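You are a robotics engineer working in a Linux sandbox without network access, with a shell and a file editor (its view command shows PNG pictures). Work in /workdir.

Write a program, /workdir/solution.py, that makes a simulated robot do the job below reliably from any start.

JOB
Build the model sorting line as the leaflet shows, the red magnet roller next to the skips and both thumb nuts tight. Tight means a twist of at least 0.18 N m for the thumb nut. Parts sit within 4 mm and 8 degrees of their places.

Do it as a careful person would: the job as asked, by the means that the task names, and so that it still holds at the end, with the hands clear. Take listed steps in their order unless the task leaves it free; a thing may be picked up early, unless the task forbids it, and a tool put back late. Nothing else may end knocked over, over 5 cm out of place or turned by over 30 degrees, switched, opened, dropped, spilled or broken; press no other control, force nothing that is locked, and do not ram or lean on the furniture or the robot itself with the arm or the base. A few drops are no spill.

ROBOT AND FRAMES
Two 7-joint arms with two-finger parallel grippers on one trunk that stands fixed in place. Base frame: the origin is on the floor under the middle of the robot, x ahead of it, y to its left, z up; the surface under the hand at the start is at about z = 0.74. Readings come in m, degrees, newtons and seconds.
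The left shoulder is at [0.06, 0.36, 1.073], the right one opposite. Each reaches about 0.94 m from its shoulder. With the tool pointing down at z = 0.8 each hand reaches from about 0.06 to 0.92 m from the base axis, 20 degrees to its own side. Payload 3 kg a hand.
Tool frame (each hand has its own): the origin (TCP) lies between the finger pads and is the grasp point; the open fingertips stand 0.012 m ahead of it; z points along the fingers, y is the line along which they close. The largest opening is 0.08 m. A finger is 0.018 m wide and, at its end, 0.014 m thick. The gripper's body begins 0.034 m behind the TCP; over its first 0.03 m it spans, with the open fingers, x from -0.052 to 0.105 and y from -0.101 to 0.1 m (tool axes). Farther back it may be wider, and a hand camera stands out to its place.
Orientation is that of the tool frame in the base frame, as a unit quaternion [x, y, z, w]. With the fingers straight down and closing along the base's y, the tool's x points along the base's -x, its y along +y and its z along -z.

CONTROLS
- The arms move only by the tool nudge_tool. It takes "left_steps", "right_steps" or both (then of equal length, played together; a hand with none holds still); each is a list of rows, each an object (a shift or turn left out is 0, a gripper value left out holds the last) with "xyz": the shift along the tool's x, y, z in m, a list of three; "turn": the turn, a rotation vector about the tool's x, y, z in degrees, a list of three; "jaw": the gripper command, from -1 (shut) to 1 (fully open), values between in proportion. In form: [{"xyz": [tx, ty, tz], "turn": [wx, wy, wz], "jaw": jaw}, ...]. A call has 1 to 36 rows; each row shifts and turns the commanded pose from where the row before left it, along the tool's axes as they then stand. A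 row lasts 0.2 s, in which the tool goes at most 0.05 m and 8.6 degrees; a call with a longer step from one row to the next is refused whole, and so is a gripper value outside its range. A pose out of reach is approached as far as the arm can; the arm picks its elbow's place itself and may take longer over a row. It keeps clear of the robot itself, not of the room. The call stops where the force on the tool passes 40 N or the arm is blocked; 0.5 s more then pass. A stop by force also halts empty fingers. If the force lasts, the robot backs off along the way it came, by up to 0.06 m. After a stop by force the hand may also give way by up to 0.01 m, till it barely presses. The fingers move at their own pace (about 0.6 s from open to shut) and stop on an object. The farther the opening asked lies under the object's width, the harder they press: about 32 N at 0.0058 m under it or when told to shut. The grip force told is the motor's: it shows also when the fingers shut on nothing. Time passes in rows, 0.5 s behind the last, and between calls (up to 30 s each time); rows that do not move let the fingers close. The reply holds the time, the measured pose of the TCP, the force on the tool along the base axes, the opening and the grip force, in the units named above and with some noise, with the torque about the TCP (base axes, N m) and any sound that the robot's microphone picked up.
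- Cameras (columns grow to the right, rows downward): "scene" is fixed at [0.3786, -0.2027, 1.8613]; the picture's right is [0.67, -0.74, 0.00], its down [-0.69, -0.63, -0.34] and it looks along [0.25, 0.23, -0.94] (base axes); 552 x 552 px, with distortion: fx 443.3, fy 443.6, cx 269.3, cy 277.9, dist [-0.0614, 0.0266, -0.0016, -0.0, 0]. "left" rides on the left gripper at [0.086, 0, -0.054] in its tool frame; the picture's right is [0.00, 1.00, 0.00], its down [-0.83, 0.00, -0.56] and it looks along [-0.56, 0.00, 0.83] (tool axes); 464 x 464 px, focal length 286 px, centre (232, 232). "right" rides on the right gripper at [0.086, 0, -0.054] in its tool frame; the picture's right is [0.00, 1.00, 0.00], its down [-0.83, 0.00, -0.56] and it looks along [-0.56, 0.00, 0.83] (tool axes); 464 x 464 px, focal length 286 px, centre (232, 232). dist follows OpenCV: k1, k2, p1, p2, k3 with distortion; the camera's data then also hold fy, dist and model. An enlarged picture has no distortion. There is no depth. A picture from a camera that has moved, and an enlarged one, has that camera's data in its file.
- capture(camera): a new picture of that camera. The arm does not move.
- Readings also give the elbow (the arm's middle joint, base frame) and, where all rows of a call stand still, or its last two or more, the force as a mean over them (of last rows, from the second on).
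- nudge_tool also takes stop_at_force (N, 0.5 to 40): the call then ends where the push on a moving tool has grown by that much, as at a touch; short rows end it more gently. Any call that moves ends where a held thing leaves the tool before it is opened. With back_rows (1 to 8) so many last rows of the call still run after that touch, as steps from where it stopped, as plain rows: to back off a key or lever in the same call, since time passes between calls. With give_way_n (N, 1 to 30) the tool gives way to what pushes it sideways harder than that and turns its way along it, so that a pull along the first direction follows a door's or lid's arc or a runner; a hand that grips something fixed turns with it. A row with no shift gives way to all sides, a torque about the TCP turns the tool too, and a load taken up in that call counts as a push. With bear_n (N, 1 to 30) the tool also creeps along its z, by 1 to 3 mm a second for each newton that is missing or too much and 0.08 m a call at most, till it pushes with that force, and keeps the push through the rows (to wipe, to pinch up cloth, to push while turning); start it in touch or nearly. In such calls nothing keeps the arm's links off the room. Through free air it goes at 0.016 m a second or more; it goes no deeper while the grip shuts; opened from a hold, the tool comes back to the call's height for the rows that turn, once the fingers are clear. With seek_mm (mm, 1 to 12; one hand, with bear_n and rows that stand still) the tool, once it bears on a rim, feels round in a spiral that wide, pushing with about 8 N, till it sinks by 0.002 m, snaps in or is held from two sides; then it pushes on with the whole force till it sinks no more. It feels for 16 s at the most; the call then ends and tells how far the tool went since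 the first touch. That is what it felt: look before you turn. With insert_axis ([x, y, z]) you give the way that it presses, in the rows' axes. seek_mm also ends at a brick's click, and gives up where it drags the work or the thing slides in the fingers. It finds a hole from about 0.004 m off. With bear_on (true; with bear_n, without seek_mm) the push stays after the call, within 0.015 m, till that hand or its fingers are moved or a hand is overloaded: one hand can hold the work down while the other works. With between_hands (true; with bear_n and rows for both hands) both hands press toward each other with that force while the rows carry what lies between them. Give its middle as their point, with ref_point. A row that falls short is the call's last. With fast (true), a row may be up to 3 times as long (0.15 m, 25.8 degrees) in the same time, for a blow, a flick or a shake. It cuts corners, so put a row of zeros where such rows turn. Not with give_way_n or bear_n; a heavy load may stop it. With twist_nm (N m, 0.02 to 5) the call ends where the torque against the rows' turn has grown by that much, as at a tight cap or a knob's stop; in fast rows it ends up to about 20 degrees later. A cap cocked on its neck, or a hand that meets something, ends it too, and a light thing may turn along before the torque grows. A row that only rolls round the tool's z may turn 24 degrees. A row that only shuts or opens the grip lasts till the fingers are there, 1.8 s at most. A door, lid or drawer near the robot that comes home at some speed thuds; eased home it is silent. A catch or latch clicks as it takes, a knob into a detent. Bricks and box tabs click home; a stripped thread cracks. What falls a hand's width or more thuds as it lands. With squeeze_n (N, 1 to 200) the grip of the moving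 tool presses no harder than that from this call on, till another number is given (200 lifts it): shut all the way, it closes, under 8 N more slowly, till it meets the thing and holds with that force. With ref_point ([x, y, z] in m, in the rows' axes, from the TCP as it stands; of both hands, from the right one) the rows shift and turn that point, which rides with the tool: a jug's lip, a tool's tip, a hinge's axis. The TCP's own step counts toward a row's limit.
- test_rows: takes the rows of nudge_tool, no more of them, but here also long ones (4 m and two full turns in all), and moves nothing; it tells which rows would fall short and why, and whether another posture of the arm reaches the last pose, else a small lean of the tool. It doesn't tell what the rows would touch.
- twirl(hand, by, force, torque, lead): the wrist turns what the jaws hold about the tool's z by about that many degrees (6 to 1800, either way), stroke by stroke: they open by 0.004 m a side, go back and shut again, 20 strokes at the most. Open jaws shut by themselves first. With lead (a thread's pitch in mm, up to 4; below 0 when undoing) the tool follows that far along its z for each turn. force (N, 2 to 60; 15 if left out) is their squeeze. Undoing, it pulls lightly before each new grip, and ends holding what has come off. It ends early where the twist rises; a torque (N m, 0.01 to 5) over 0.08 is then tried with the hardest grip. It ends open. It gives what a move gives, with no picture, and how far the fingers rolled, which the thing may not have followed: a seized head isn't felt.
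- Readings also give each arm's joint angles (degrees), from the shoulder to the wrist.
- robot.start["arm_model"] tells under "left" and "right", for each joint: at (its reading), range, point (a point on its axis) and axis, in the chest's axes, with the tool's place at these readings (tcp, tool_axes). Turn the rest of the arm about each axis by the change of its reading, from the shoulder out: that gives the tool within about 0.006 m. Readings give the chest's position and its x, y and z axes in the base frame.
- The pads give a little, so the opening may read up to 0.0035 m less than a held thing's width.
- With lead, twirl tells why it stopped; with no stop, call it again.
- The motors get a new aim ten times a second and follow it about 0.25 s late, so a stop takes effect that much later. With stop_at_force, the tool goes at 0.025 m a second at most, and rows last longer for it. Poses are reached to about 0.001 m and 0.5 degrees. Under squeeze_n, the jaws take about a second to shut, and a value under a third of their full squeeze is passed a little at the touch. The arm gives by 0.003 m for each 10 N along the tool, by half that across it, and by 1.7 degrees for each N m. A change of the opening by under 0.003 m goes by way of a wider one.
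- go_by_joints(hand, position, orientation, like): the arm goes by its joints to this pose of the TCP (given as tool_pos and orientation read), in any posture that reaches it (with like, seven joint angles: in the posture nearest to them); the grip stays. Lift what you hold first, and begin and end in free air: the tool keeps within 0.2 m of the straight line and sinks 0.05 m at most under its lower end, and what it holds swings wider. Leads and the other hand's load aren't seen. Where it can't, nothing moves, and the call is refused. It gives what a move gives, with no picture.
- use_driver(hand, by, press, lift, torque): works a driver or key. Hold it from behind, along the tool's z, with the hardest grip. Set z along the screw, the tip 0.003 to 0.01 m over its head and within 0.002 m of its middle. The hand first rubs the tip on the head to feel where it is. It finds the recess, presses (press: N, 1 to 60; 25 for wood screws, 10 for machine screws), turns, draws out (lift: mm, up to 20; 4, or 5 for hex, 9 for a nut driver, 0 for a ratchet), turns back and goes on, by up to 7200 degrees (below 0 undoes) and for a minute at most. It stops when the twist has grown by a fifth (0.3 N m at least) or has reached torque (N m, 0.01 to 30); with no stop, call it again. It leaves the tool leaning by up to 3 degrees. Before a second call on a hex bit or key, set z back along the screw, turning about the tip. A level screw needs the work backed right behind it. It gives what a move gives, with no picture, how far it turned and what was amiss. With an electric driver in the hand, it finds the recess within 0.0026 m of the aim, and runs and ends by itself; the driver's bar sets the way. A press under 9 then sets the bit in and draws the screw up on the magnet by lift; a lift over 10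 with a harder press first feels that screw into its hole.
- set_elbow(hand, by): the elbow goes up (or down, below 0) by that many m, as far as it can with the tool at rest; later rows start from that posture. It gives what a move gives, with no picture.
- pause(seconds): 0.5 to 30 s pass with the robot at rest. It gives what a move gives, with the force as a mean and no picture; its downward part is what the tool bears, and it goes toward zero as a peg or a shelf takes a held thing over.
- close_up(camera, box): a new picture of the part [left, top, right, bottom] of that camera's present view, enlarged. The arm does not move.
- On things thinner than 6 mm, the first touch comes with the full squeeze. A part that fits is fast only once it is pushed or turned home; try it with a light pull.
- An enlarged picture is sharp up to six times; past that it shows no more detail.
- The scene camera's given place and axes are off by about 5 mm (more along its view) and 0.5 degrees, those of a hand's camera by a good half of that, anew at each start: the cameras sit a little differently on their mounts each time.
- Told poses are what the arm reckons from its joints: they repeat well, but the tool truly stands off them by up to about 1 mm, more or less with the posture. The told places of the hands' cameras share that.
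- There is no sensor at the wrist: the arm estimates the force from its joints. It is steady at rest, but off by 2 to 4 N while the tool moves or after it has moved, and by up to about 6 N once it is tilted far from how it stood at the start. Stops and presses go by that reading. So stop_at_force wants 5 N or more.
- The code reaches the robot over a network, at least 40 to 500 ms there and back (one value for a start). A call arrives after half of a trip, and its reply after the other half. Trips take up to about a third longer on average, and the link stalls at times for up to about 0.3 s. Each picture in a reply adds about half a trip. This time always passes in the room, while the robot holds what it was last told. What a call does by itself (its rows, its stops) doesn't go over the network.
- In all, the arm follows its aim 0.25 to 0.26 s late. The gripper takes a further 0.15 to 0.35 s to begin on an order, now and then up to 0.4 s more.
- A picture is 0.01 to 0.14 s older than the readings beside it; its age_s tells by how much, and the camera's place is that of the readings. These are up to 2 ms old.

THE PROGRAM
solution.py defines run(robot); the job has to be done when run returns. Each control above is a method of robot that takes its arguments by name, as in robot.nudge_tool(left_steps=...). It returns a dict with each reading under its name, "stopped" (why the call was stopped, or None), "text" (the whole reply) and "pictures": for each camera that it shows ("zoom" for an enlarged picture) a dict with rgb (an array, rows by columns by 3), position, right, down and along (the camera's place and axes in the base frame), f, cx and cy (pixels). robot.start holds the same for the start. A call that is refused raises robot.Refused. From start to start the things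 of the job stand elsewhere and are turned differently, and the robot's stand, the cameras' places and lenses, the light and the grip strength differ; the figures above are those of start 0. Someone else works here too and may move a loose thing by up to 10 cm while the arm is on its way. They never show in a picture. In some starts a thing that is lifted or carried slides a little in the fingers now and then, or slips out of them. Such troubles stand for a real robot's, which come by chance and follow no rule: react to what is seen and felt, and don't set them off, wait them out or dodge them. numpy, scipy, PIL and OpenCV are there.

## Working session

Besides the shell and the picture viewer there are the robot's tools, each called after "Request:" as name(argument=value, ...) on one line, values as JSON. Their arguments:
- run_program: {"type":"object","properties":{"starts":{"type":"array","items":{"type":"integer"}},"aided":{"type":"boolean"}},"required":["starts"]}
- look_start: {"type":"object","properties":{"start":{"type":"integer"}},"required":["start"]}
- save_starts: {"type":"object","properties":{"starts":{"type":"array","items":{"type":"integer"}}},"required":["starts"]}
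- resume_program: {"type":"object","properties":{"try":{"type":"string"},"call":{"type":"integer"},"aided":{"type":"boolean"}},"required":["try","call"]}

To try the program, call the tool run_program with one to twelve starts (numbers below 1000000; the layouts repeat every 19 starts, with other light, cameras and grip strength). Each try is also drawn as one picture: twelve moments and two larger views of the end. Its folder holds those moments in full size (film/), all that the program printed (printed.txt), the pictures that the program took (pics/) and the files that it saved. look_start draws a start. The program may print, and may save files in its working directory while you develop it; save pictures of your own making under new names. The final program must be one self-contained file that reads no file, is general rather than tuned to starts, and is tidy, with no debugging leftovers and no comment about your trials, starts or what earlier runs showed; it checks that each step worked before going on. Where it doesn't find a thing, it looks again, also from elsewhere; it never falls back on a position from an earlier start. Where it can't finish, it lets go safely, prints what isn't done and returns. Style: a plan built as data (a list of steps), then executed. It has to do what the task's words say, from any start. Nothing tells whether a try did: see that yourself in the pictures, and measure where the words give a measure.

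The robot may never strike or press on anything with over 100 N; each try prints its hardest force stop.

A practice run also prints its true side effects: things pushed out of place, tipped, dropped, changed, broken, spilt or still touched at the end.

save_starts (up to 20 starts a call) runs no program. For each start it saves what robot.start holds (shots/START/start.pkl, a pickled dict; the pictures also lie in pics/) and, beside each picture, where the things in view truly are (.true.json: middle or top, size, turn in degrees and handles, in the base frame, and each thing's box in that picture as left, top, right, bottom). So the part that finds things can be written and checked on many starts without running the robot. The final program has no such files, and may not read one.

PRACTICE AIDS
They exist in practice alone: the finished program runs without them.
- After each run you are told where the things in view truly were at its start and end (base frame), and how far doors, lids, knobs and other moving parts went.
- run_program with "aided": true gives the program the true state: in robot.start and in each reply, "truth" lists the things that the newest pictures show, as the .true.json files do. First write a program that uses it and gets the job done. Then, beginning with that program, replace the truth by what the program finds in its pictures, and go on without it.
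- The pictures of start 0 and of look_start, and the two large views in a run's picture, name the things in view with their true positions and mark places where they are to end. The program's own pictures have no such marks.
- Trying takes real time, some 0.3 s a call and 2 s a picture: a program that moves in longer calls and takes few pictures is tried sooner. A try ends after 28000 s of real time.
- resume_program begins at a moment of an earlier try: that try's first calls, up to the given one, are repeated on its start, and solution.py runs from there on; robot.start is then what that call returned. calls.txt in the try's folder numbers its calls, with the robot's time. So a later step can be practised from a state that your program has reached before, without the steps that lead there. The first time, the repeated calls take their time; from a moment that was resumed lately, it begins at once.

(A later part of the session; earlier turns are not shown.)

```bash
cd /workdir && python3 - <<'E'
import json,pickle
for s in range(19):
    th={}
    for c in ['scene','left','right']:
        t=json.load(open(f'/workdir/shots/{s}/pics/000_{c}.true.json'))
        for a in t['things']:
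            key=(a['name'],tuple(a.get('centre',a.get('top',[]))))
            if key not in th: th[key]=a
    d=pickle.load(open(f'/workdir/shots/{s}/start.pkl','rb'))
    L=list(th.values())
    m=[a for a in L if a['name']=='magnet roller'][0]['centre']
    b=[m[0]-0.025,m[1]-0.332]
    print('---',s,'L',d['left_tool_pos'],'R',d['right_tool_pos'],'base %.3f %.3f'%tuple(b),m[2],[a['yaw'] for a in L if a['name']=='magnet roller'])
    out=[]
    for a in sorted(L,key=lambda a:a['name']):
        if a['name'] in('roller','sorting line base','magnet roller','side frame','pillar') or 'shirt' in a['name']: continue
        c=a.get('centre',a.get('top'))
        out.append(f"{a['name'][:6]}({c[0]-b[0]:.3f},{c[1]-b[1]:.3f},{c[2]:.3f};{a.get('yaw')},{a.get('tilt')})")
    print('  '+' '.join(out))
E
```

```text
--- 0 L [0.4957, 0.4201, 1.0327] R [0.5295, -0.0949, 0.994] base 0.600 0.033 0.762 [-90.0]
  camera(0.224,-0.425,0.756;5.0,4) feed c(0.158,0.008,0.798;164.0,0) green (0.080,-0.226,0.768;91.0,0) thumb (-0.026,-0.226,0.756;26.0,0) thumb (-0.100,-0.312,0.749;27.0,10) yellow(0.047,-0.391,0.768;-176.0,0)
--- 1 L [0.4117, 0.3414, 1.0737] R [0.4075, -0.0489, 1.0742] base 0.600 0.082 0.762 [-90.0]
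  camera(0.232,-0.376,0.755;-173.0,0) feed c(0.002,-0.218,0.798;70.0,0) green (0.080,-0.217,0.768;-90.0,0) thumb (-0.087,-0.260,0.756;-88.0,0) thumb (0.010,-0.319,0.756;32.0,0) yellow(0.080,-0.292,0.768;-90.0,0)
--- 2 L [0.5151, 0.3863, 1.0725] R [0.5236, -0.1503, 1.0861] base 0.650 -0.018 0.762 [-90.0]
  camera(-0.049,-0.368,0.764;-95.0,4) feed c(0.255,-0.308,0.790;-85.0,0) green (0.080,-0.217,0.768;-90.0,0) thumb (-0.089,-0.196,0.756;-144.0,0) thumb (-0.037,-0.315,0.756;58.0,0) yellow(0.058,-0.292,0.768;-61.0,0)
--- 3 L [0.4784, 0.3979, 1.0277] R [0.4078, -0.0477, 1.0868] base 0.600 0.032 0.762 [-90.0]
  camera(-0.104,-0.235,0.757;150.0,8) feed c(0.161,-0.419,0.790;-98.0,0) green (0.121,-0.141,0.768;-155.0,0) thumb (0.000,-0.217,0.756;-90.0,0) thumb (0.000,-0.287,0.756;-90.0,0) yellow(0.062,-0.238,0.768;50.0,0)
--- 4 L [0.4956, 0.3583, 1.0324] R [0.6492, -0.1427, 1.0967] base 0.650 -0.017 0.762 [-90.0]
  camera(-0.057,-0.319,0.763;13.0,0) feed c(0.180,-0.103,0.798;-78.0,0) green (0.080,-0.218,0.768;-90.0,0) thumb (0.000,-0.218,0.756;-90.0,0) thumb (0.000,-0.288,0.756;-90.0,0) yellow(0.100,-0.311,0.768;-95.0,0)
--- 5 L [0.5314, 0.3537, 1.0622] R [0.5099, -0.1611, 1.0856] base 0.600 -0.018 0.762 [-90.0]
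  camera(0.045,-0.359,0.767;-90.0,0) feed c(0.242,-0.292,0.790;-171.0,0) green (0.080,-0.217,0.768;-90.0,0) thumb (-0.057,-0.207,0.756;-151.0,0) thumb (-0.059,-0.270,0.756;-35.0,0) yellow(0.080,-0.292,0.768;-90.0,0)
--- 6 L [0.4908, 0.2538, 1.0936] R [0.6116, -0.2071, 1.0883] base 0.600 -0.067 0.762 [-90.0]
  camera(0.045,-0.360,0.767;-90.0,0) feed c(0.235,-0.378,0.790;6.0,0) green (0.080,-0.218,0.768;-90.0,0) thumb (-0.054,-0.269,0.756;-14.0,0) thumb (-0.076,-0.329,0.756;-20.0,0) yellow(0.041,-0.299,0.768;10.0,0)
--- 7 L [0.5389, 0.4283, 1.0903] R [0.4824, -0.0512, 1.0192] base 0.600 0.033 0.762 [-90.0]
  camera(0.202,-0.442,0.755;-112.0,0) feed c(0.129,-0.124,0.798;-31.0,0) green (0.080,-0.218,0.768;-90.0,0) thumb (-0.083,-0.194,0.756;97.0,0) thumb (-0.086,-0.314,0.756;-87.0,0) yellow(0.065,-0.294,0.768;46.0,0)
--- 8 L [0.4639, 0.3571, 1.0928] R [0.407, -0.0543, 1.0708] base 0.600 0.032 0.762 [-90.0]
  camera(0.045,-0.359,0.767;-90.0,0) feed c(0.006,-0.198,0.798;-3.0,0) green (0.080,-0.217,0.768;-90.0,0) thumb (-0.062,-0.202,0.756;-177.0,0) thumb (-0.026,-0.260,0.756;-118.0,0) yellow(0.059,-0.298,0.768;28.0,0)
--- 9 L [0.5145, 0.4458, 1.046] R [0.4248, -0.5684, 1.0176] base 0.650 0.033 0.762 [-90.0]
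  camera(0.045,-0.360,0.767;-90.0,0) feed c(0.253,-0.295,0.790;121.0,0) green (0.062,-0.219,0.768;-112.0,0) thumb (-0.065,-0.189,0.756;61.0,0) thumb (-0.076,-0.245,0.756;159.0,0) yellow(0.080,-0.293,0.768;-90.0,0)
--- 10 L [0.4931, 0.4084, 1.0159] R [0.4839, -0.0403, 1.0382] base 0.600 0.033 0.762 [-90.0]
  camera(-0.067,-0.357,0.763;68.0,0) feed c(-0.147,-0.267,0.764;178.0,76) green (0.141,-0.115,0.768;-74.0,0) thumb (0.045,-0.232,0.756;178.0,0) thumb (0.000,-0.288,0.756;-90.0,0) yellow(0.067,-0.284,0.768;95.0,0)
--- 11 L [0.481, 0.2137, 1.0536] R [0.558, -0.1555, 1.0646] base 0.700 -0.068 0.762 [-90.0]
  camera(0.213,-0.435,0.756;63.0,2) feed c(0.135,-0.081,0.798;-63.0,0) green (0.080,-0.217,0.768;-90.0,0) thumb (-0.070,-0.211,0.756;28.0,0) thumb (-0.100,-0.284,0.751;-62.0,35) yellow(0.068,-0.303,0.768;-161.0,0)
--- 12 L [0.5458, 0.4215, 1.0058] R [0.4395, -0.5389, 1.0055] base 0.600 0.082 0.762 [-90.0]
  camera(0.064,-0.428,0.753;-85.0,90) feed c(0.139,-0.046,0.798;25.0,0) green (0.074,-0.201,0.768;-77.0,0) red na(0.034,-0.532,0.752;None,None) thumb (-0.070,-0.212,0.756;-161.0,0) thumb (-0.074,-0.312,0.756;-153.0,0) yellow(0.050,-0.321,0.768;-107.0,0)
--- 13 L [0.5847, 0.3385, 1.0118] R [0.5925, -0.2123, 0.9986] base 0.650 -0.067 0.762 [-90.0]
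  camera(0.229,-0.355,0.756;10.0,4) feed c(0.178,-0.119,0.798;-98.0,0) green (0.080,-0.218,0.768;-90.0,0) thumb (-0.099,-0.198,0.749;-79.0,11) thumb (-0.099,-0.300,0.749;9.0,11) yellow(0.054,-0.284,0.768;-7.0,0)
--- 14 L [0.4981, 0.298, 1.0603] R [0.4803, -0.0653, 1.0425] base 0.600 0.032 0.762 [-90.0]
  camera(0.216,-0.408,0.755;-81.0,0) feed c(0.150,-0.019,0.798;-132.0,0) green (0.066,-0.209,0.768;-32.0,0) thumb (-0.038,-0.206,0.756;175.0,0) thumb (-0.077,-0.337,0.756;140.0,0) yellow(0.080,-0.292,0.768;-90.0,0)
--- 15 L [0.4597, 0.3544, 1.0362] R [0.4369, -0.546, 1.0841] base 0.600 0.082 0.762 [-90.0]
  camera(0.211,-0.429,0.755;121.0,0) feed c(0.259,-0.306,0.790;-118.0,0) green (0.080,-0.217,0.768;-90.0,0) red na(0.034,-0.532,0.752;None,None) thumb (0.000,-0.217,0.756;-90.0,0) thumb (-0.058,-0.316,0.756;14.0,0) yellow(0.101,-0.313,0.768;-16.0,0)
--- 16 L [0.5197, 0.3832, 1.0781] R [0.5406, -0.0194, 1.0029] base 0.650 0.082 0.762 [-90.0]
  camera(0.067,-0.378,0.767;70.0,0) feed c(0.232,-0.350,0.790;-109.0,0) green (0.120,-0.120,0.768;172.0,0) thumb (-0.032,-0.212,0.756;149.0,0) thumb (0.019,-0.290,0.756;-90.0,0) yellow(0.080,-0.292,0.768;-90.0,0)
--- 17 L [0.5974, 0.3215, 1.0876] R [0.3909, -0.619, 1.0362] base 0.650 -0.067 0.762 [-90.0]
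  camera(0.249,-0.389,0.755;-44.0,0) feed c(0.125,-0.022,0.798;-98.0,0) green (0.064,-0.224,0.768;-135.0,0) red na(0.034,-0.532,0.752;None,None) thumb (-0.049,-0.277,0.756;-23.0,0) yellow(0.080,-0.293,0.768;-90.0,0)
--- 18 L [0.5162, 0.3174, 1.043] R [0.6429, -0.2215, 1.0275] base 0.600 -0.067 0.762 [-90.0]
  camera(-0.053,-0.412,0.755;-96.0,0) feed c(0.045,-0.214,0.798;-56.0,0) green (0.128,-0.117,0.768;-148.0,0) thumb (-0.039,-0.225,0.756;-76.0,0) thumb (0.000,-0.288,0.756;-90.0,0) yellow(0.080,-0.293,0.768;-90.0,0)
```

Request:
look_start(start=1)

```text
time_s: 0.0
left_tool_pos: [0.4117, 0.3414, 1.0737]
left_orientation: [0.0, 1.0, 0.0, 0.0]
left_wrist_force: [0.0, 0.0, 0.0]
left_torque: [0.0, 0.0, 0.0]
left_opening: 0.08
left_grip_force: 0.1
left_joint angles: [2.5, -35.5, 0.5, 152.0, 0.3, 63.5, 2.8]
left_elbow: [-0.0561, 0.364, 1.3778]
right_tool_pos: [0.4075, -0.0489, 1.0742]
right_orientation: [0.0, 1.0, 0.0, 0.001]
right_wrist_force: [0.0, 0.0, 0.0]
right_torque: [0.0, 0.0, 0.0]
right_opening: 0.08
right_grip_force: 0.2
right_joint angles: [31.9, -14.2, 9.5, 133.6, 2.6, 60.3, 39.8]
right_elbow: [0.054, -0.3482, 1.3992]
chest position: [0.0001, 0.0001, 1.0729]
chest axes: [[1.0, 0.0, 0.0], [0.0, 1.0, 0.0], [0.0, 0.0, 1.0]]
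pictures: runs/002_start1/pics/000_scene.png, runs/002_start1/pics/000_right.png, runs/002_start1/pics/000_left.png
```

```bash
cd /workdir && python3 -c "
import cv2
im=cv2.imread('runs/002_start1/pics/000_scene.png'); cv2.imwrite('work/a.png',cv2.resize(im,None,fx=2.2,fy=2.2,interpolation=cv2.INTER_CUBIC))"; ls runs runs/*
```

```text
runs:
002_start1

runs/002_start1:
pics
```

View /workdir/work/a.png

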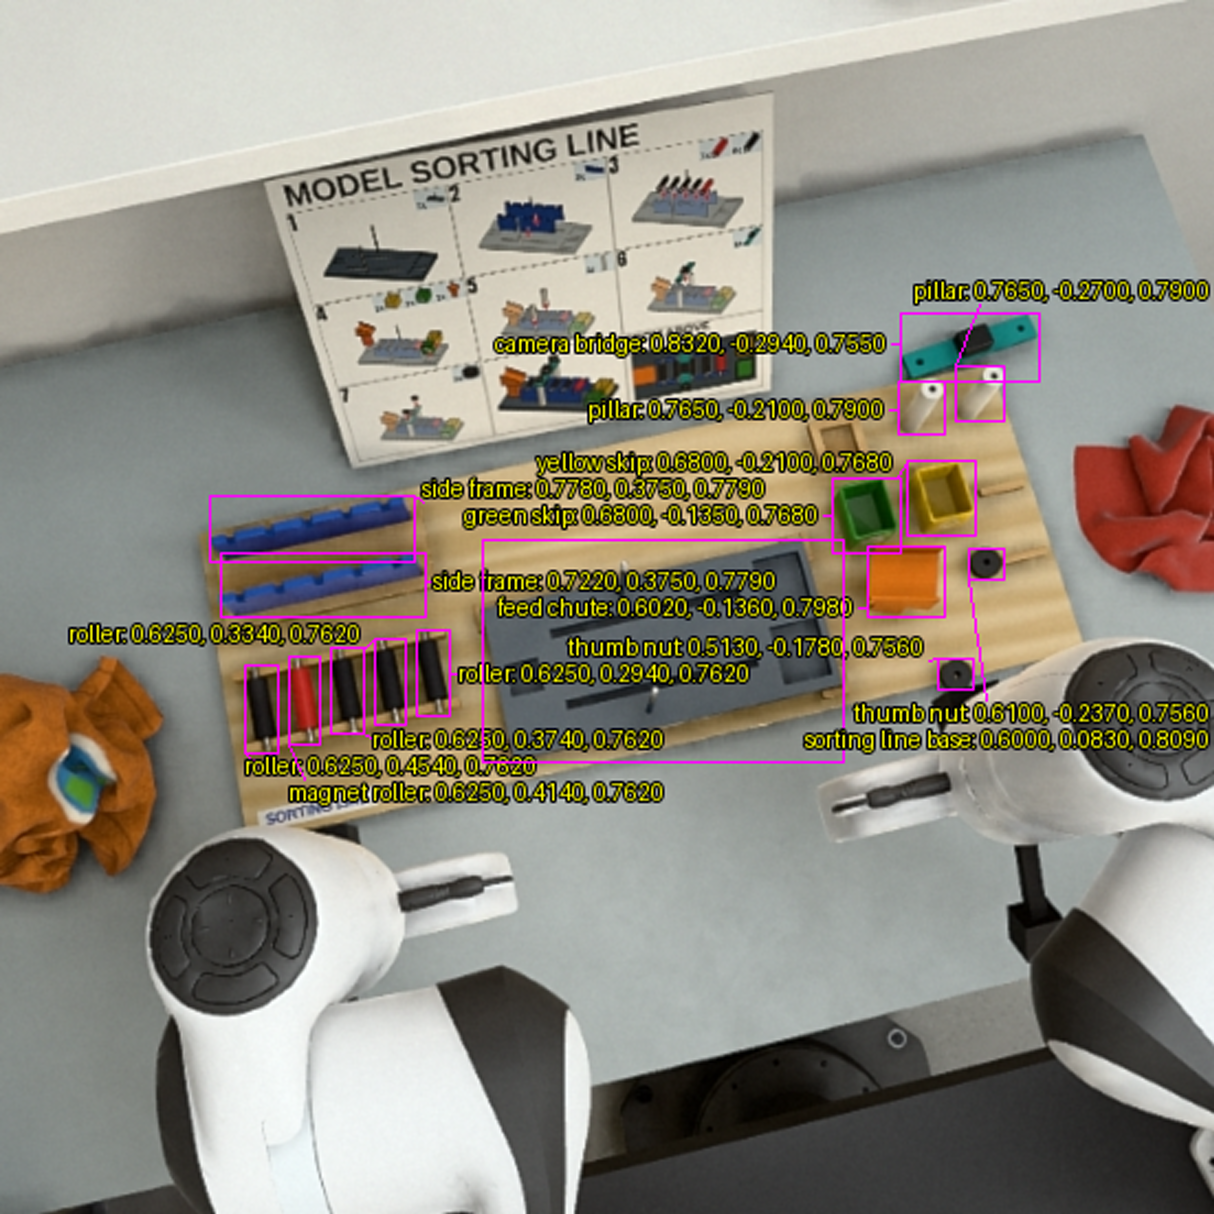

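```bash
cd /workdir && mkdir -p dev && cat > dev/xlib.py <<'E'
import numpy as np, cv2, pickle, time, os
from scipy.spatial.transform import Rotation as Rot

DOWN = np.diag([-1.0, 1.0, -1.0])
def rz(a): return Rot.from_euler('z', a, degrees=True).as_matrix()
def ry(a): return Rot.from_euler('y', a, degrees=True).as_matrix()
def rx(a): return Rot.from_euler('x', a, degrees=True).as_matrix()

class X:
    def __init__(s, robot):
        s.r = robot; s.last = robot.start; s.n = 0
    def pose(s, h):
        return np.array(s.last[h+'_tool_pos']), Rot.from_quat(s.last[h+'_orientation']).as_matrix()
    def rows(s, p0, R0, p1, R1, step=0.04, turn=8.0):
        w = Rot.from_matrix(R0.T @ R1).as_rotvec()
        n = int(max(1, np.ceil(np.linalg.norm(p1-p0)/step), np.ceil(np.degrees(np.linalg.norm(w))/turn)))
        out = []; R = R0
        for i in range(n):
            out.append({'xyz': (R.T @ (p1-p0)/n).tolist(), 'turn': np.degrees(w/n).tolist()})
            R = R @ Rot.from_rotvec(w/n).as_matrix()
        return out
    def call(s, name, **k):
        t=time.time()
        r = getattr(s.r, name)(**k)
        if 'time_s' in r: s.last = r
        return r
    def move(s, h, p, R=None, jaw=None, step=0.04, turn=8.0, **k):
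        p0, R0 = s.pose(h)
        if R is None: R = R0
        rows = s.rows(p0, R0, np.array(p, float), R, step, turn)
        if jaw is not None: rows[0]['jaw'] = jaw
        for i in range(0, len(rows), 36):
            r = s.call('nudge_tool', **{h+'_steps': rows[i:i+36]}, **k)
            if r['stopped']: print('STOPPED', r['stopped']); break
        p2, R2 = s.pose(h)
        print('move', h, np.round(p, 4), 'err mm', np.round((p2-p)*1e3, 2), 'deg', np.round(np.degrees(Rot.from_matrix(R2 @ R.T).as_rotvec()), 2), 'F', r[h+'_wrist_force'], 't', r['time_s'], list(r['pictures']))
        return r
    def save(s, name, pic, r=None):
        cv2.imwrite(name+'.png', pic['rgb'][:, :, ::-1])
        d = {k: v for k, v in pic.items()}
        if r is not None: d['reply'] = {k: v for k, v in r.items() if k != 'pictures'}
        pickle.dump(d, open(name+'.pkl', 'wb'))
    def cap(s, cam, name):
        r = s.call('capture', camera=cam); pic = r['pictures'][cam]; s.save(name, pic, r); return pic
    def zoom(s, cam, box, name):
        r = s.call('close_up', camera=cam, box=[int(b) for b in box]); pic = r['pictures']['zoom']; s.save(name, pic, r); return pic

def project(pic, P):
    d = np.asarray(P, float) - pic['position']
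    z = d @ pic['along']
    return np.stack([pic['cx'] + pic['f']*(d @ pic['right'])/z, pic['cy'] + pic['f']*(d @ pic['down'])/z], -1)
E
cat > dev/x1.py <<'E'
def run(robot):
    x = X(robot)
    print(os.getcwd(), os.listdir('.'), os.path.exists('/workdir/dev'))
    r = x.move('right', [0.62, 0.05, 1.02], ry(-30) @ DOWN)
    print(r['text'])
    pic = x.cap('right', 'leaf')
    for j in range(3):
        for i in range(3):
            x.zoom('right', [20+i*130, 60+j*110, 20+i*130+160, 60+j*110+160], f'leaf_{j}{i}')
    print(x.last['text'])
E
cat dev/xlib.py dev/x1.py > solution.py
```

```text
(no output)
```

Request:
run_program(starts=[1], aided=true)

```text
start 1: the program ran to its end; ended at 4 s after 11 calls; force stops 0; side effects: none; picture: runs/003_start1/film.png
truly, at the start (base frame, m): side frame middle [0.722, 0.375, 0.779], turned -90.0 degrees; pillar middle [0.765, -0.21, 0.79], turned -90.0 degrees; green skip middle [0.68, -0.135, 0.768], turned -90.0 degrees; side frame middle [0.778, 0.375, 0.779], turned -90.0 degrees; pillar middle [0.765, -0.27, 0.79], turned -90.0 degrees; yellow skip middle [0.68, -0.21, 0.768], turned -90.0 degrees; roller middle [0.625, 0.454, 0.762], turned -90.0 degrees; roller middle [0.625, 0.374, 0.762], turned -90.0 degrees; roller middle [0.625, 0.334, 0.762], turned -90.0 degrees; roller middle [0.625, 0.294, 0.762], turned -90.0 degrees; magnet roller middle [0.625, 0.414, 0.762], turned -90.0 degrees; feed chute middle [0.602, -0.136, 0.798], turned 70.0 degrees; camera bridge middle [0.832, -0.294, 0.755], turned -173.0 degrees; thumb nut middle [0.513, -0.178, 0.756], turned -88.0 degrees; thumb nut middle [0.61, -0.237, 0.756], turned 32.0 degrees; sorting line base middle [0.6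, 0.083, 0.809], turned -90.0 degrees
truly, at the end (base frame, m): side frame middle [0.722, 0.375, 0.779], turned -90.0 degrees; pillar middle [0.765, -0.21, 0.79], turned -90.0 degrees; green skip middle [0.68, -0.135, 0.768], turned -90.0 degrees; side frame middle [0.778, 0.375, 0.779], turned -90.0 degrees; pillar middle [0.765, -0.27, 0.79], turned -90.0 degrees; yellow skip middle [0.68, -0.21, 0.768], turned -90.0 degrees; roller middle [0.625, 0.454, 0.762], turned -90.0 degrees; roller middle [0.625, 0.374, 0.762], turned -90.0 degrees; roller middle [0.625, 0.334, 0.762], turned -90.0 degrees; roller middle [0.625, 0.294, 0.762], turned -90.0 degrees; magnet roller middle [0.625, 0.414, 0.762], turned -90.0 degrees; camera bridge middle [0.832, -0.294, 0.755], turned -173.0 degrees; thumb nut middle [0.61, -0.237, 0.756], turned 32.0 degrees; sorting line base middle [0.6, 0.083, 0.809], turned -90.0 degrees; sorting line board middle [0.66, 0.09, 0.753], turned -90.0 degrees; sorting line leaflet middle [0.934, 0.12, 0.873], turned -92.0 degrees
/workdir/runs/003_start1 ['.link', 'solution.py', 'printed.txt', 'pics'] True
move right [0.62 0.05 1.02] err mm [ 0.1 -0.2  0.2] deg [-0.14  0.09  0.08] F [-0.8, 0.9, 0.8] t 2.1 []
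time_s: 2.1
left_tool_pos: [0.4118, 0.3417, 1.0737]
left_orientation: [-0.001, 1.0, 0.0, 0.0]
left_wrist_force: [0.4, 0.5, 0.7]
left_torque: [0.04, -0.03, -0.01]
left_opening: 0.08
left_grip_force: 0.0
left_joint angles: [2.5, -35.5, 0.5, 152.0, 0.3, 63.5, 2.8]
left_elbow: [-0.0561, 0.364, 1.3778]
right_tool_pos: [0.6201, 0.0498, 1.0202]
right_orientation: [-0.001, 0.966, -0.001, 0.258]
right_wrist_force: [-0.8, 0.9, 0.8]
right_torque: [0.02, 0.05, -0.06]
right_opening: 0.08
right_grip_force: 0.0
right_joint angles: [32.1, 19.1, 6.5, 107.8, -37.1, 34.4, 65.2]
right_elbow: [0.2081, -0.2561, 1.3451]
right joints allow a turn about the tool's z of: [60.0, -280.0]
chest position: [0.0002, 0.0002, 1.0729]
chest axes: [[1.0, 0.0001, -0.0001], [-0.0001, 1.0, -0.0001], [0.0001, 0.0001, 1.0]]
time_s: 2.1
left_tool_pos: [0.4118, 0.3417, 1.0737]
left_orientation: [-0.001, 1.0, 0.0, 0.0]
left_wrist_force: [0.4, 0.5, 0.7]
left_torque: [0.04, -0.03, -0.01]
left_opening: 0.08
left_grip_force: 0.0
left_joint angles: [2.5, -35.5, 0.5, 152.0, 0.3, 63.5, 2.8]
left_elbow: [-0.0561, 0.364, 1.3778]
right_tool_pos: [0.6201, 0.0498, 1.0202]
right_orientation: [-0.001, 0.966, -0.001, 0.258]
right_wrist_force: [-0.8, 0.9, 0.8]
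right_torque: [0.02, 0.05, -0.06]
right_opening: 0.08
right_grip_force: 0.0
right_joint angles: [32.1, 19.1, 6.5, 107.8, -37.1, 34.4, 65.2]
right_elbow: [0.2081, -0.2561, 1.3451]
right joints allow a turn about the tool's z of: [60.0, -280.0]
chest position: [0.0002, 0.0002, 1.0729]
chest axes: [[1.0, 0.0001, -0.0001], [-0.0001, 1.0, -0.0001], [0.0001, 0.0001, 1.0]]
```

```bash
cd /workdir && ls runs/003_start1 runs/003_start1/pics runs/003_start1/film; cat runs/003_start1/calls.txt; python3 -c "
import cv2,numpy as np
print(cv2.imread('runs/003_start1/leaf_00.png').shape)"
```

```text
runs/003_start1:
calls.txt
film
film.png
leaf.pkl
leaf.png
leaf_00.pkl
leaf_00.png
leaf_01.pkl
leaf_01.png
leaf_02.pkl
leaf_02.png
leaf_10.pkl
leaf_10.png
leaf_11.pkl
leaf_11.png
leaf_12.pkl
leaf_12.png
leaf_20.pkl
leaf_20.png
leaf_21.pkl
leaf_21.png
leaf_22.pkl
leaf_22.png
pics
printed.txt
solution.py

runs/003_start1/film:
00_0s.png
01_0s.png
02_0s.png
03_0s.png
04_0s.png
05_0s.png
06_4s.png
07_4s.png
08_4s.png
09_4s.png
10_4s.png
11_4s.png

runs/003_start1/pics:
000_left.json
000_left.png
000_right.json
000_right.png
000_scene.json
000_scene.png
002_right.json
002_right.png
003_zoom.json
003_zoom.png
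004_zoom.json
004_zoom.png
005_zoom.json
005_zoom.png
006_zoom.json
006_zoom.png
007_zoom.json
007_zoom.png
008_zoom.json
008_zoom.png
009_zoom.json
009_zoom.png
010_zoom.json
010_zoom.png
011_zoom.json
011_zoom.png
1 2.1 s nudge_tool
2 2.2 s capture
3 2.5 s close_up
4 2.7 s close_up
5 2.9 s close_up
6 3.1 s close_up
7 3.4 s close_up
8 3.6 s close_up
9 3.8 s close_up
10 4.0 s close_up
11 4.2 s close_up
(464, 464, 3)
```

View /workdir/runs/003_start1/leaf.png

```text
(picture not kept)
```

View /workdir/runs/003_start1/film.png

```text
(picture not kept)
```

```bash
cd /workdir && cat >> dev/xlib.py <<'E'

CAM_P = np.array([0.086, 0, -0.054]); CAM_A = np.array([-0.5624, 0, 0.8269])
def view_pose(P, dist, pitch=0, yaw=0):
    """pitch 0: tool straight down; 34: camera straight down"""
    R = rz(yaw) @ ry(pitch) @ DOWN
    cam = np.asarray(P, float) - R @ CAM_A * dist
    return cam - R @ CAM_P, R
def zoom_at(x, cam, pic, P, size, name):
    uv = project(pic, P); z = (np.asarray(P)-pic['position']) @ pic['along']
    h = max(size/2*pic['f']/z, 39)
    u = np.clip(uv, h, 464-h)
    return x.zoom(cam, [u[0]-h, u[1]-h, u[0]+h, u[1]+h], name)
E
cat > dev/x1.py <<'E'
def run(robot):
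    x = X(robot)
    r = x.move('right', [0.62, 0.05, 1.02], ry(-30) @ DOWN)
    for j in range(3):
        for i in range(3):
            x.zoom('right', [138+i*92, 140+j*60, 138+i*92+96, 140+j*60+96], f'leaf_{j}{i}')
    B = np.array([0.6, 0.083, 0])
    x.move('right', *view_pose(B+[0,0,0.76], 0.36, 30))
    pic = x.cap('right', 'base_top')
    for k,(dx,dy) in enumerate([(0,-0.1),(0,0),(0,0.1)]):
        zoom_at(x,'right',pic,B+[dx,dy,0.76],0.17,f'base_top{k}')
    x.move('right', *view_pose(B+[0,0,0.80], 0.33, -10))
    pic = x.cap('right', 'base_obl')
    for k,(dx,dy) in enumerate([(0,-0.1),(0,0),(0,0.1)]):
        zoom_at(x,'right',pic,B+[dx,dy,0.79],0.17,f'base_obl{k}')
    zoom_at(x,'right',pic,B+[-0.055,0,0.86],0.04,f'stud')
    things = dict(chute=([0.602,-0.136,0.798],0.13), green=([0.68,-0.135,0.768],0.08), yellow=([0.68,-0.21,0.768],0.08), nut=([0.61,-0.237,0.756],0.05), pillar=([0.765,-0.24,0.79],0.13), bridge=([0.832,-0.294,0.755],0.17))
    for vn,(P,d,pitch,yaw) in dict(top=([0.68,-0.2,0.76],0.36,25,0), obl=([0.68,-0.2,0.76],0.36,-15,0), side=([0.68,-0.2,0.76],0.36,-20,70), side2=([0.68,-0.2,0.76],0.36,-15,-50)).items():
        x.move('right', *view_pose(P,d,pitch,yaw))
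        pic = x.cap('right', 'r_'+vn)
        for n,(Q,sz) in things.items():
            zoom_at(x,'right',pic,Q,sz,f'{n}_{vn}')
    things = dict(rollers=([0.625,0.40,0.762],0.13), frames1=([0.75,0.33,0.779],0.13), frames2=([0.75,0.42,0.779],0.13))
    for vn,(P,d,pitch,yaw) in dict(top=([0.68,0.375,0.76],0.33,25,0), obl=([0.68,0.375,0.78],0.33,-25,0), side=([0.68,0.375,0.76],0.36,-20,-70)).items():
        x.move('left', *view_pose(P,d,pitch,yaw))
        pic = x.cap('left', 'l_'+vn)
        for n,(Q,sz) in things.items():
            zoom_at(x,'left',pic,Q,sz,f'{n}_{vn}')
    pickle.dump(x.last.get('truth'), open('truth.pkl','wb'))
E
cat dev/xlib.py dev/x1.py > solution.py
cat > dev/mont.py <<'E'
import sys,cv2,numpy as np,os
out=sys.argv[1]; cols=int(sys.argv[2]); files=sys.argv[3:]
rot=os.environ.get('ROT','1')=='1'; sc=float(os.environ.get('SC','1'))
ims=[]
for f in files:
    im=cv2.imread(f)
    if im.shape[:2]!=(464,464):
        k=464/max(im.shape[:2]); im=cv2.resize(im,None,fx=k,fy=k); pad=np.zeros((464,464,3),np.uint8); pad[:im.shape[0],:im.shape[1]]=im[:464,:464]; im=pad
    if rot: im=im[::-1,::-1].copy()
    if sc!=1: im=cv2.resize(im,None,fx=sc,fy=sc,interpolation=cv2.INTER_AREA if sc<1 else cv2.INTER_CUBIC)
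    cv2.putText(im,os.path.basename(f)[:-4],(4,14),0,0.5,(0,0,255),1)
    ims.append(im)
while len(ims)%cols: ims.append(np.zeros_like(ims[0]))
cv2.imwrite(out,np.vstack([np.hstack(ims[i:i+cols]) for i in range(0,len(ims),cols)]))
E
```

```text
(no output)
```

Request:
run_program(starts=[1], aided=true)

```text
start 1: the program ran to its end; ended at 40 s after 68 calls; force stops 0; side effects: none; picture: runs/004_start1/film.png
truly, at the start (base frame, m): side frame middle [0.722, 0.375, 0.779], turned -90.0 degrees; pillar middle [0.765, -0.21, 0.79], turned -90.0 degrees; green skip middle [0.68, -0.135, 0.768], turned -90.0 degrees; side frame middle [0.778, 0.375, 0.779], turned -90.0 degrees; pillar middle [0.765, -0.27, 0.79], turned -90.0 degrees; yellow skip middle [0.68, -0.21, 0.768], turned -90.0 degrees; roller middle [0.625, 0.454, 0.762], turned -90.0 degrees; roller middle [0.625, 0.374, 0.762], turned -90.0 degrees; roller middle [0.625, 0.334, 0.762], turned -90.0 degrees; roller middle [0.625, 0.294, 0.762], turned -90.0 degrees; magnet roller middle [0.625, 0.414, 0.762], turned -90.0 degrees; feed chute middle [0.602, -0.136, 0.798], turned 70.0 degrees; camera bridge middle [0.832, -0.294, 0.755], turned -173.0 degrees; thumb nut middle [0.513, -0.178, 0.756], turned -88.0 degrees; thumb nut middle [0.61, -0.237, 0.756], turned 32.0 degrees; sorting line base middle [0.6, 0.083, 0.809], turned -90.0 degrees
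truly, at the end (base frame, m): side frame middle [0.722, 0.375, 0.779], turned -90.0 degrees; pillar middle [0.765, -0.21, 0.79], turned -90.0 degrees; green skip middle [0.68, -0.135, 0.768], turned -90.0 degrees; side frame middle [0.778, 0.375, 0.779], turned -90.0 degrees; pillar middle [0.765, -0.27, 0.79], turned -90.0 degrees; yellow skip middle [0.68, -0.21, 0.768], turned -90.0 degrees; roller middle [0.625, 0.454, 0.762], turned -90.0 degrees; roller middle [0.625, 0.374, 0.762], turned -90.0 degrees; roller middle [0.625, 0.334, 0.762], turned -90.0 degrees; roller middle [0.625, 0.294, 0.762], turned -90.0 degrees; magnet roller middle [0.625, 0.414, 0.762], turned -90.0 degrees; feed chute middle [0.602, -0.136, 0.798], turned 70.0 degrees; camera bridge middle [0.832, -0.294, 0.755], turned -173.0 degrees; thumb nut middle [0.513, -0.178, 0.756], turned -88.0 degrees; thumb nut middle [0.61, -0.237, 0.756], turned 32.0 degrees; orange t-shirt middle [0.604, 0.657, 0.77], its own corners (two of the hem, then the upper outer ends) [[0.636, 0.668, 0.748], [0.61, 0.675, 0.741], [0.546, 0.743, 0.741], [0.631, 0.557, 0.742]], the middle of its top edge [0.56, 0.64, 0.742], 22% lying open
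move right [0.62 0.05 1.02] err mm [ 0.1 -0.2  0.2] deg [-0.14  0.09  0.08] F [-0.8, 0.9, 0.8] t 2.1 []
move right [0.621  0.083  1.0293] err mm [-0.58 -3.4  -1.27] deg [ 0.17 -5.65  0.19] F [0.8, 0.7, 1.9] t 6.5 []
move right [0.4639 0.083  0.9983] err mm [0.89 0.2  0.04] deg [ 0.15  0.13 -0.45] F [-0.5, -0.1, 0.6] t 10.3 []
move right [ 0.6774 -0.2     1.0301] err mm [0.57 0.9  1.33] deg [-0.15 -0.04  0.39] F [-1.4, -0.4, 0.7] t 13.8 []
move right [ 0.5044 -0.2     0.9652] err mm [ 0.37  1.2  -0.64] deg [ 0.03 -0.29 -0.23] F [0.1, -0.2, 1.0] t 17.1 []
move right [ 0.6141 -0.3812  0.9492] err mm [0.74 0.06 0.64] deg [0.1  0.09 0.18] F [-1.2, -0.9, -0.1] t 21.1 []
move right [ 0.5671 -0.0655  0.9652] err mm [ 0.45  0.21 -1.64] deg [-0.48  0.   -0.07] F [-1.2, 0.1, 0.0] t 26.5 []
move left [0.6822 0.375  1.0005] err mm [-0.64  0.4   1.34] deg [-0.14 -0.18 -0.09] F [0.4, 0.1, 0.4] t 31.0 []
move left [0.4972 0.375  0.9363] err mm [ 0.86 -0.4  -0.08] deg [0.09 0.04 0.14] F [-1.4, 0.2, 2.1] t 34.7 []
move left [0.6141 0.5562 0.9492] err mm [ 0.24 -0.76 -0.76] deg [-0.04  0.21 -0.03] F [-0.3, -0.6, -0.6] t 38.8 []
```

```bash
cd /workdir/runs/004_start1 && python3 ../../dev/mont.py ../../work/a.png 3 leaf_22.png leaf_21.png leaf_20.png leaf_12.png leaf_11.png leaf_10.png leaf_02.png leaf_01.png leaf_00.png
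```

```text
(no output)
```

View /workdir/work/a.png

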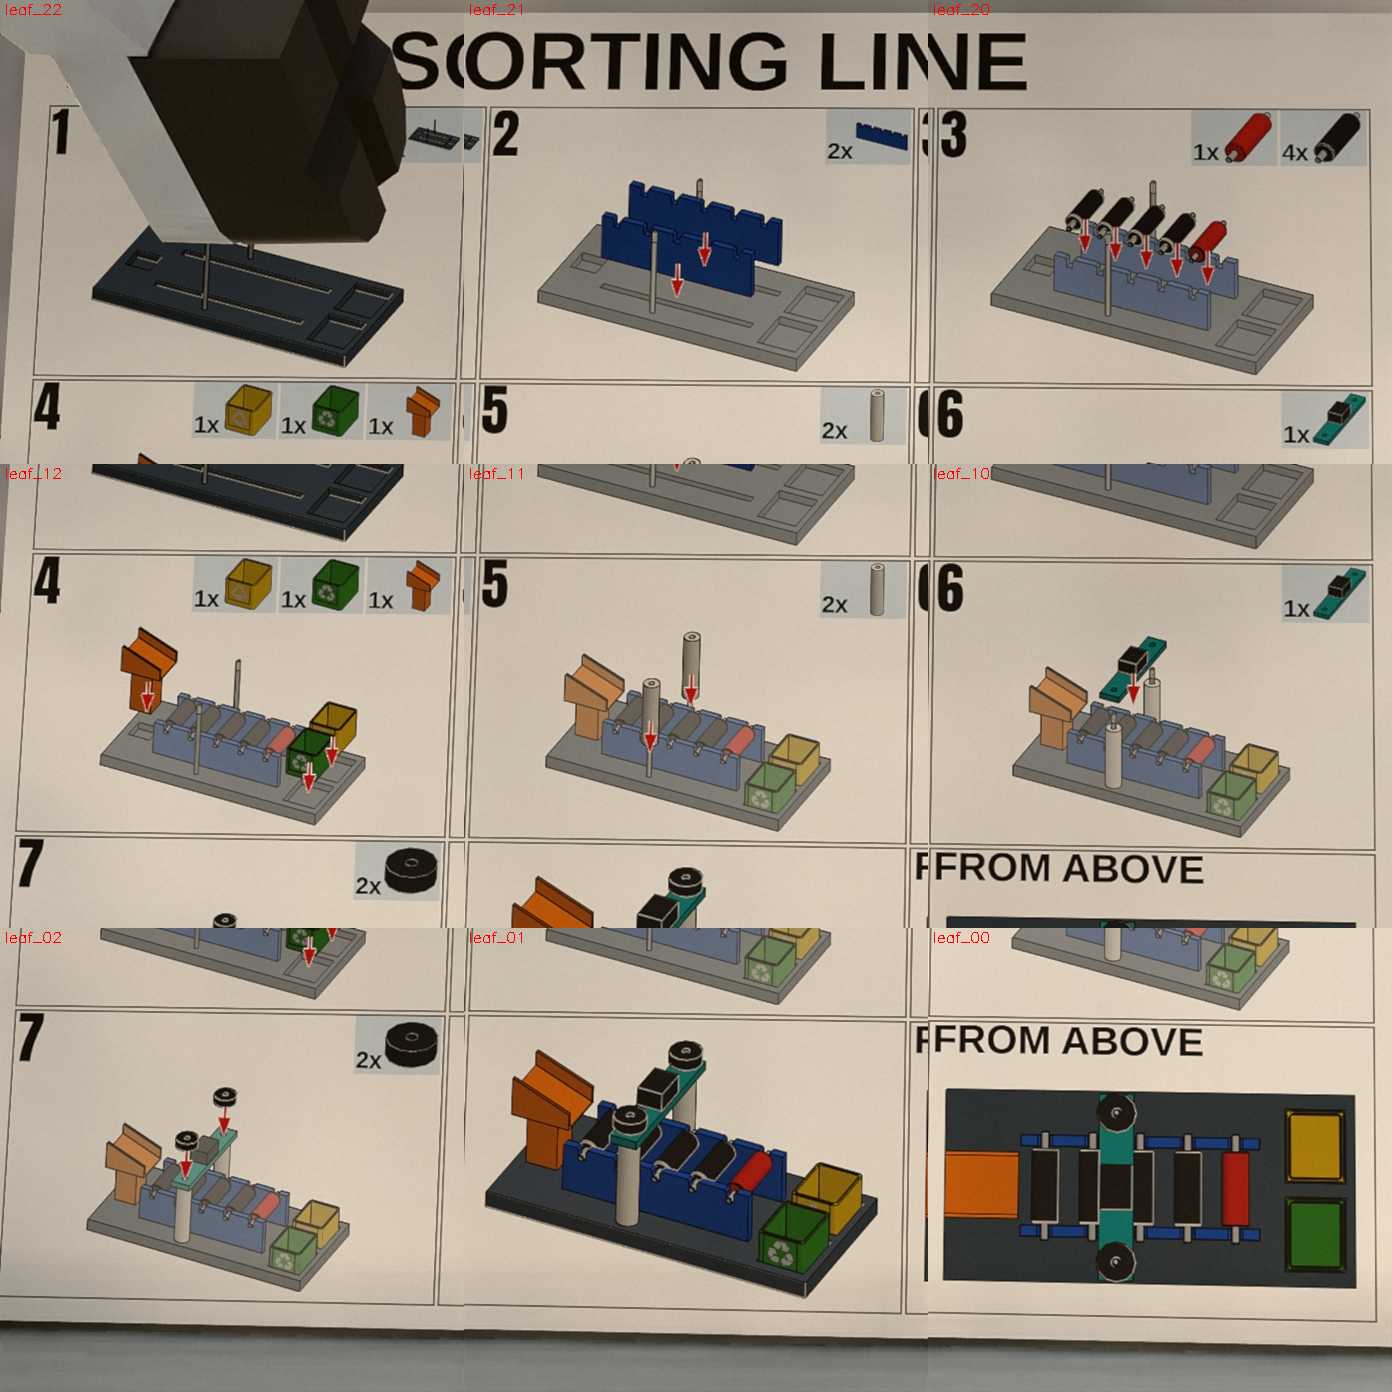

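```bash
cd /workdir/runs/004_start1 && python3 ../../dev/mont.py ../../work/a.png 3 base_top2.png base_top1.png base_top0.png base_obl2.png base_obl1.png base_obl0.png base_top.png base_obl.png stud.png; python3 ../../dev/mont.py ../../work/b.png 4 chute_{top,obl,side,side2}.png bridge_{top,obl,side,side2}.png green_{top,obl,side,side2}.png
```

```text
(no output)
```

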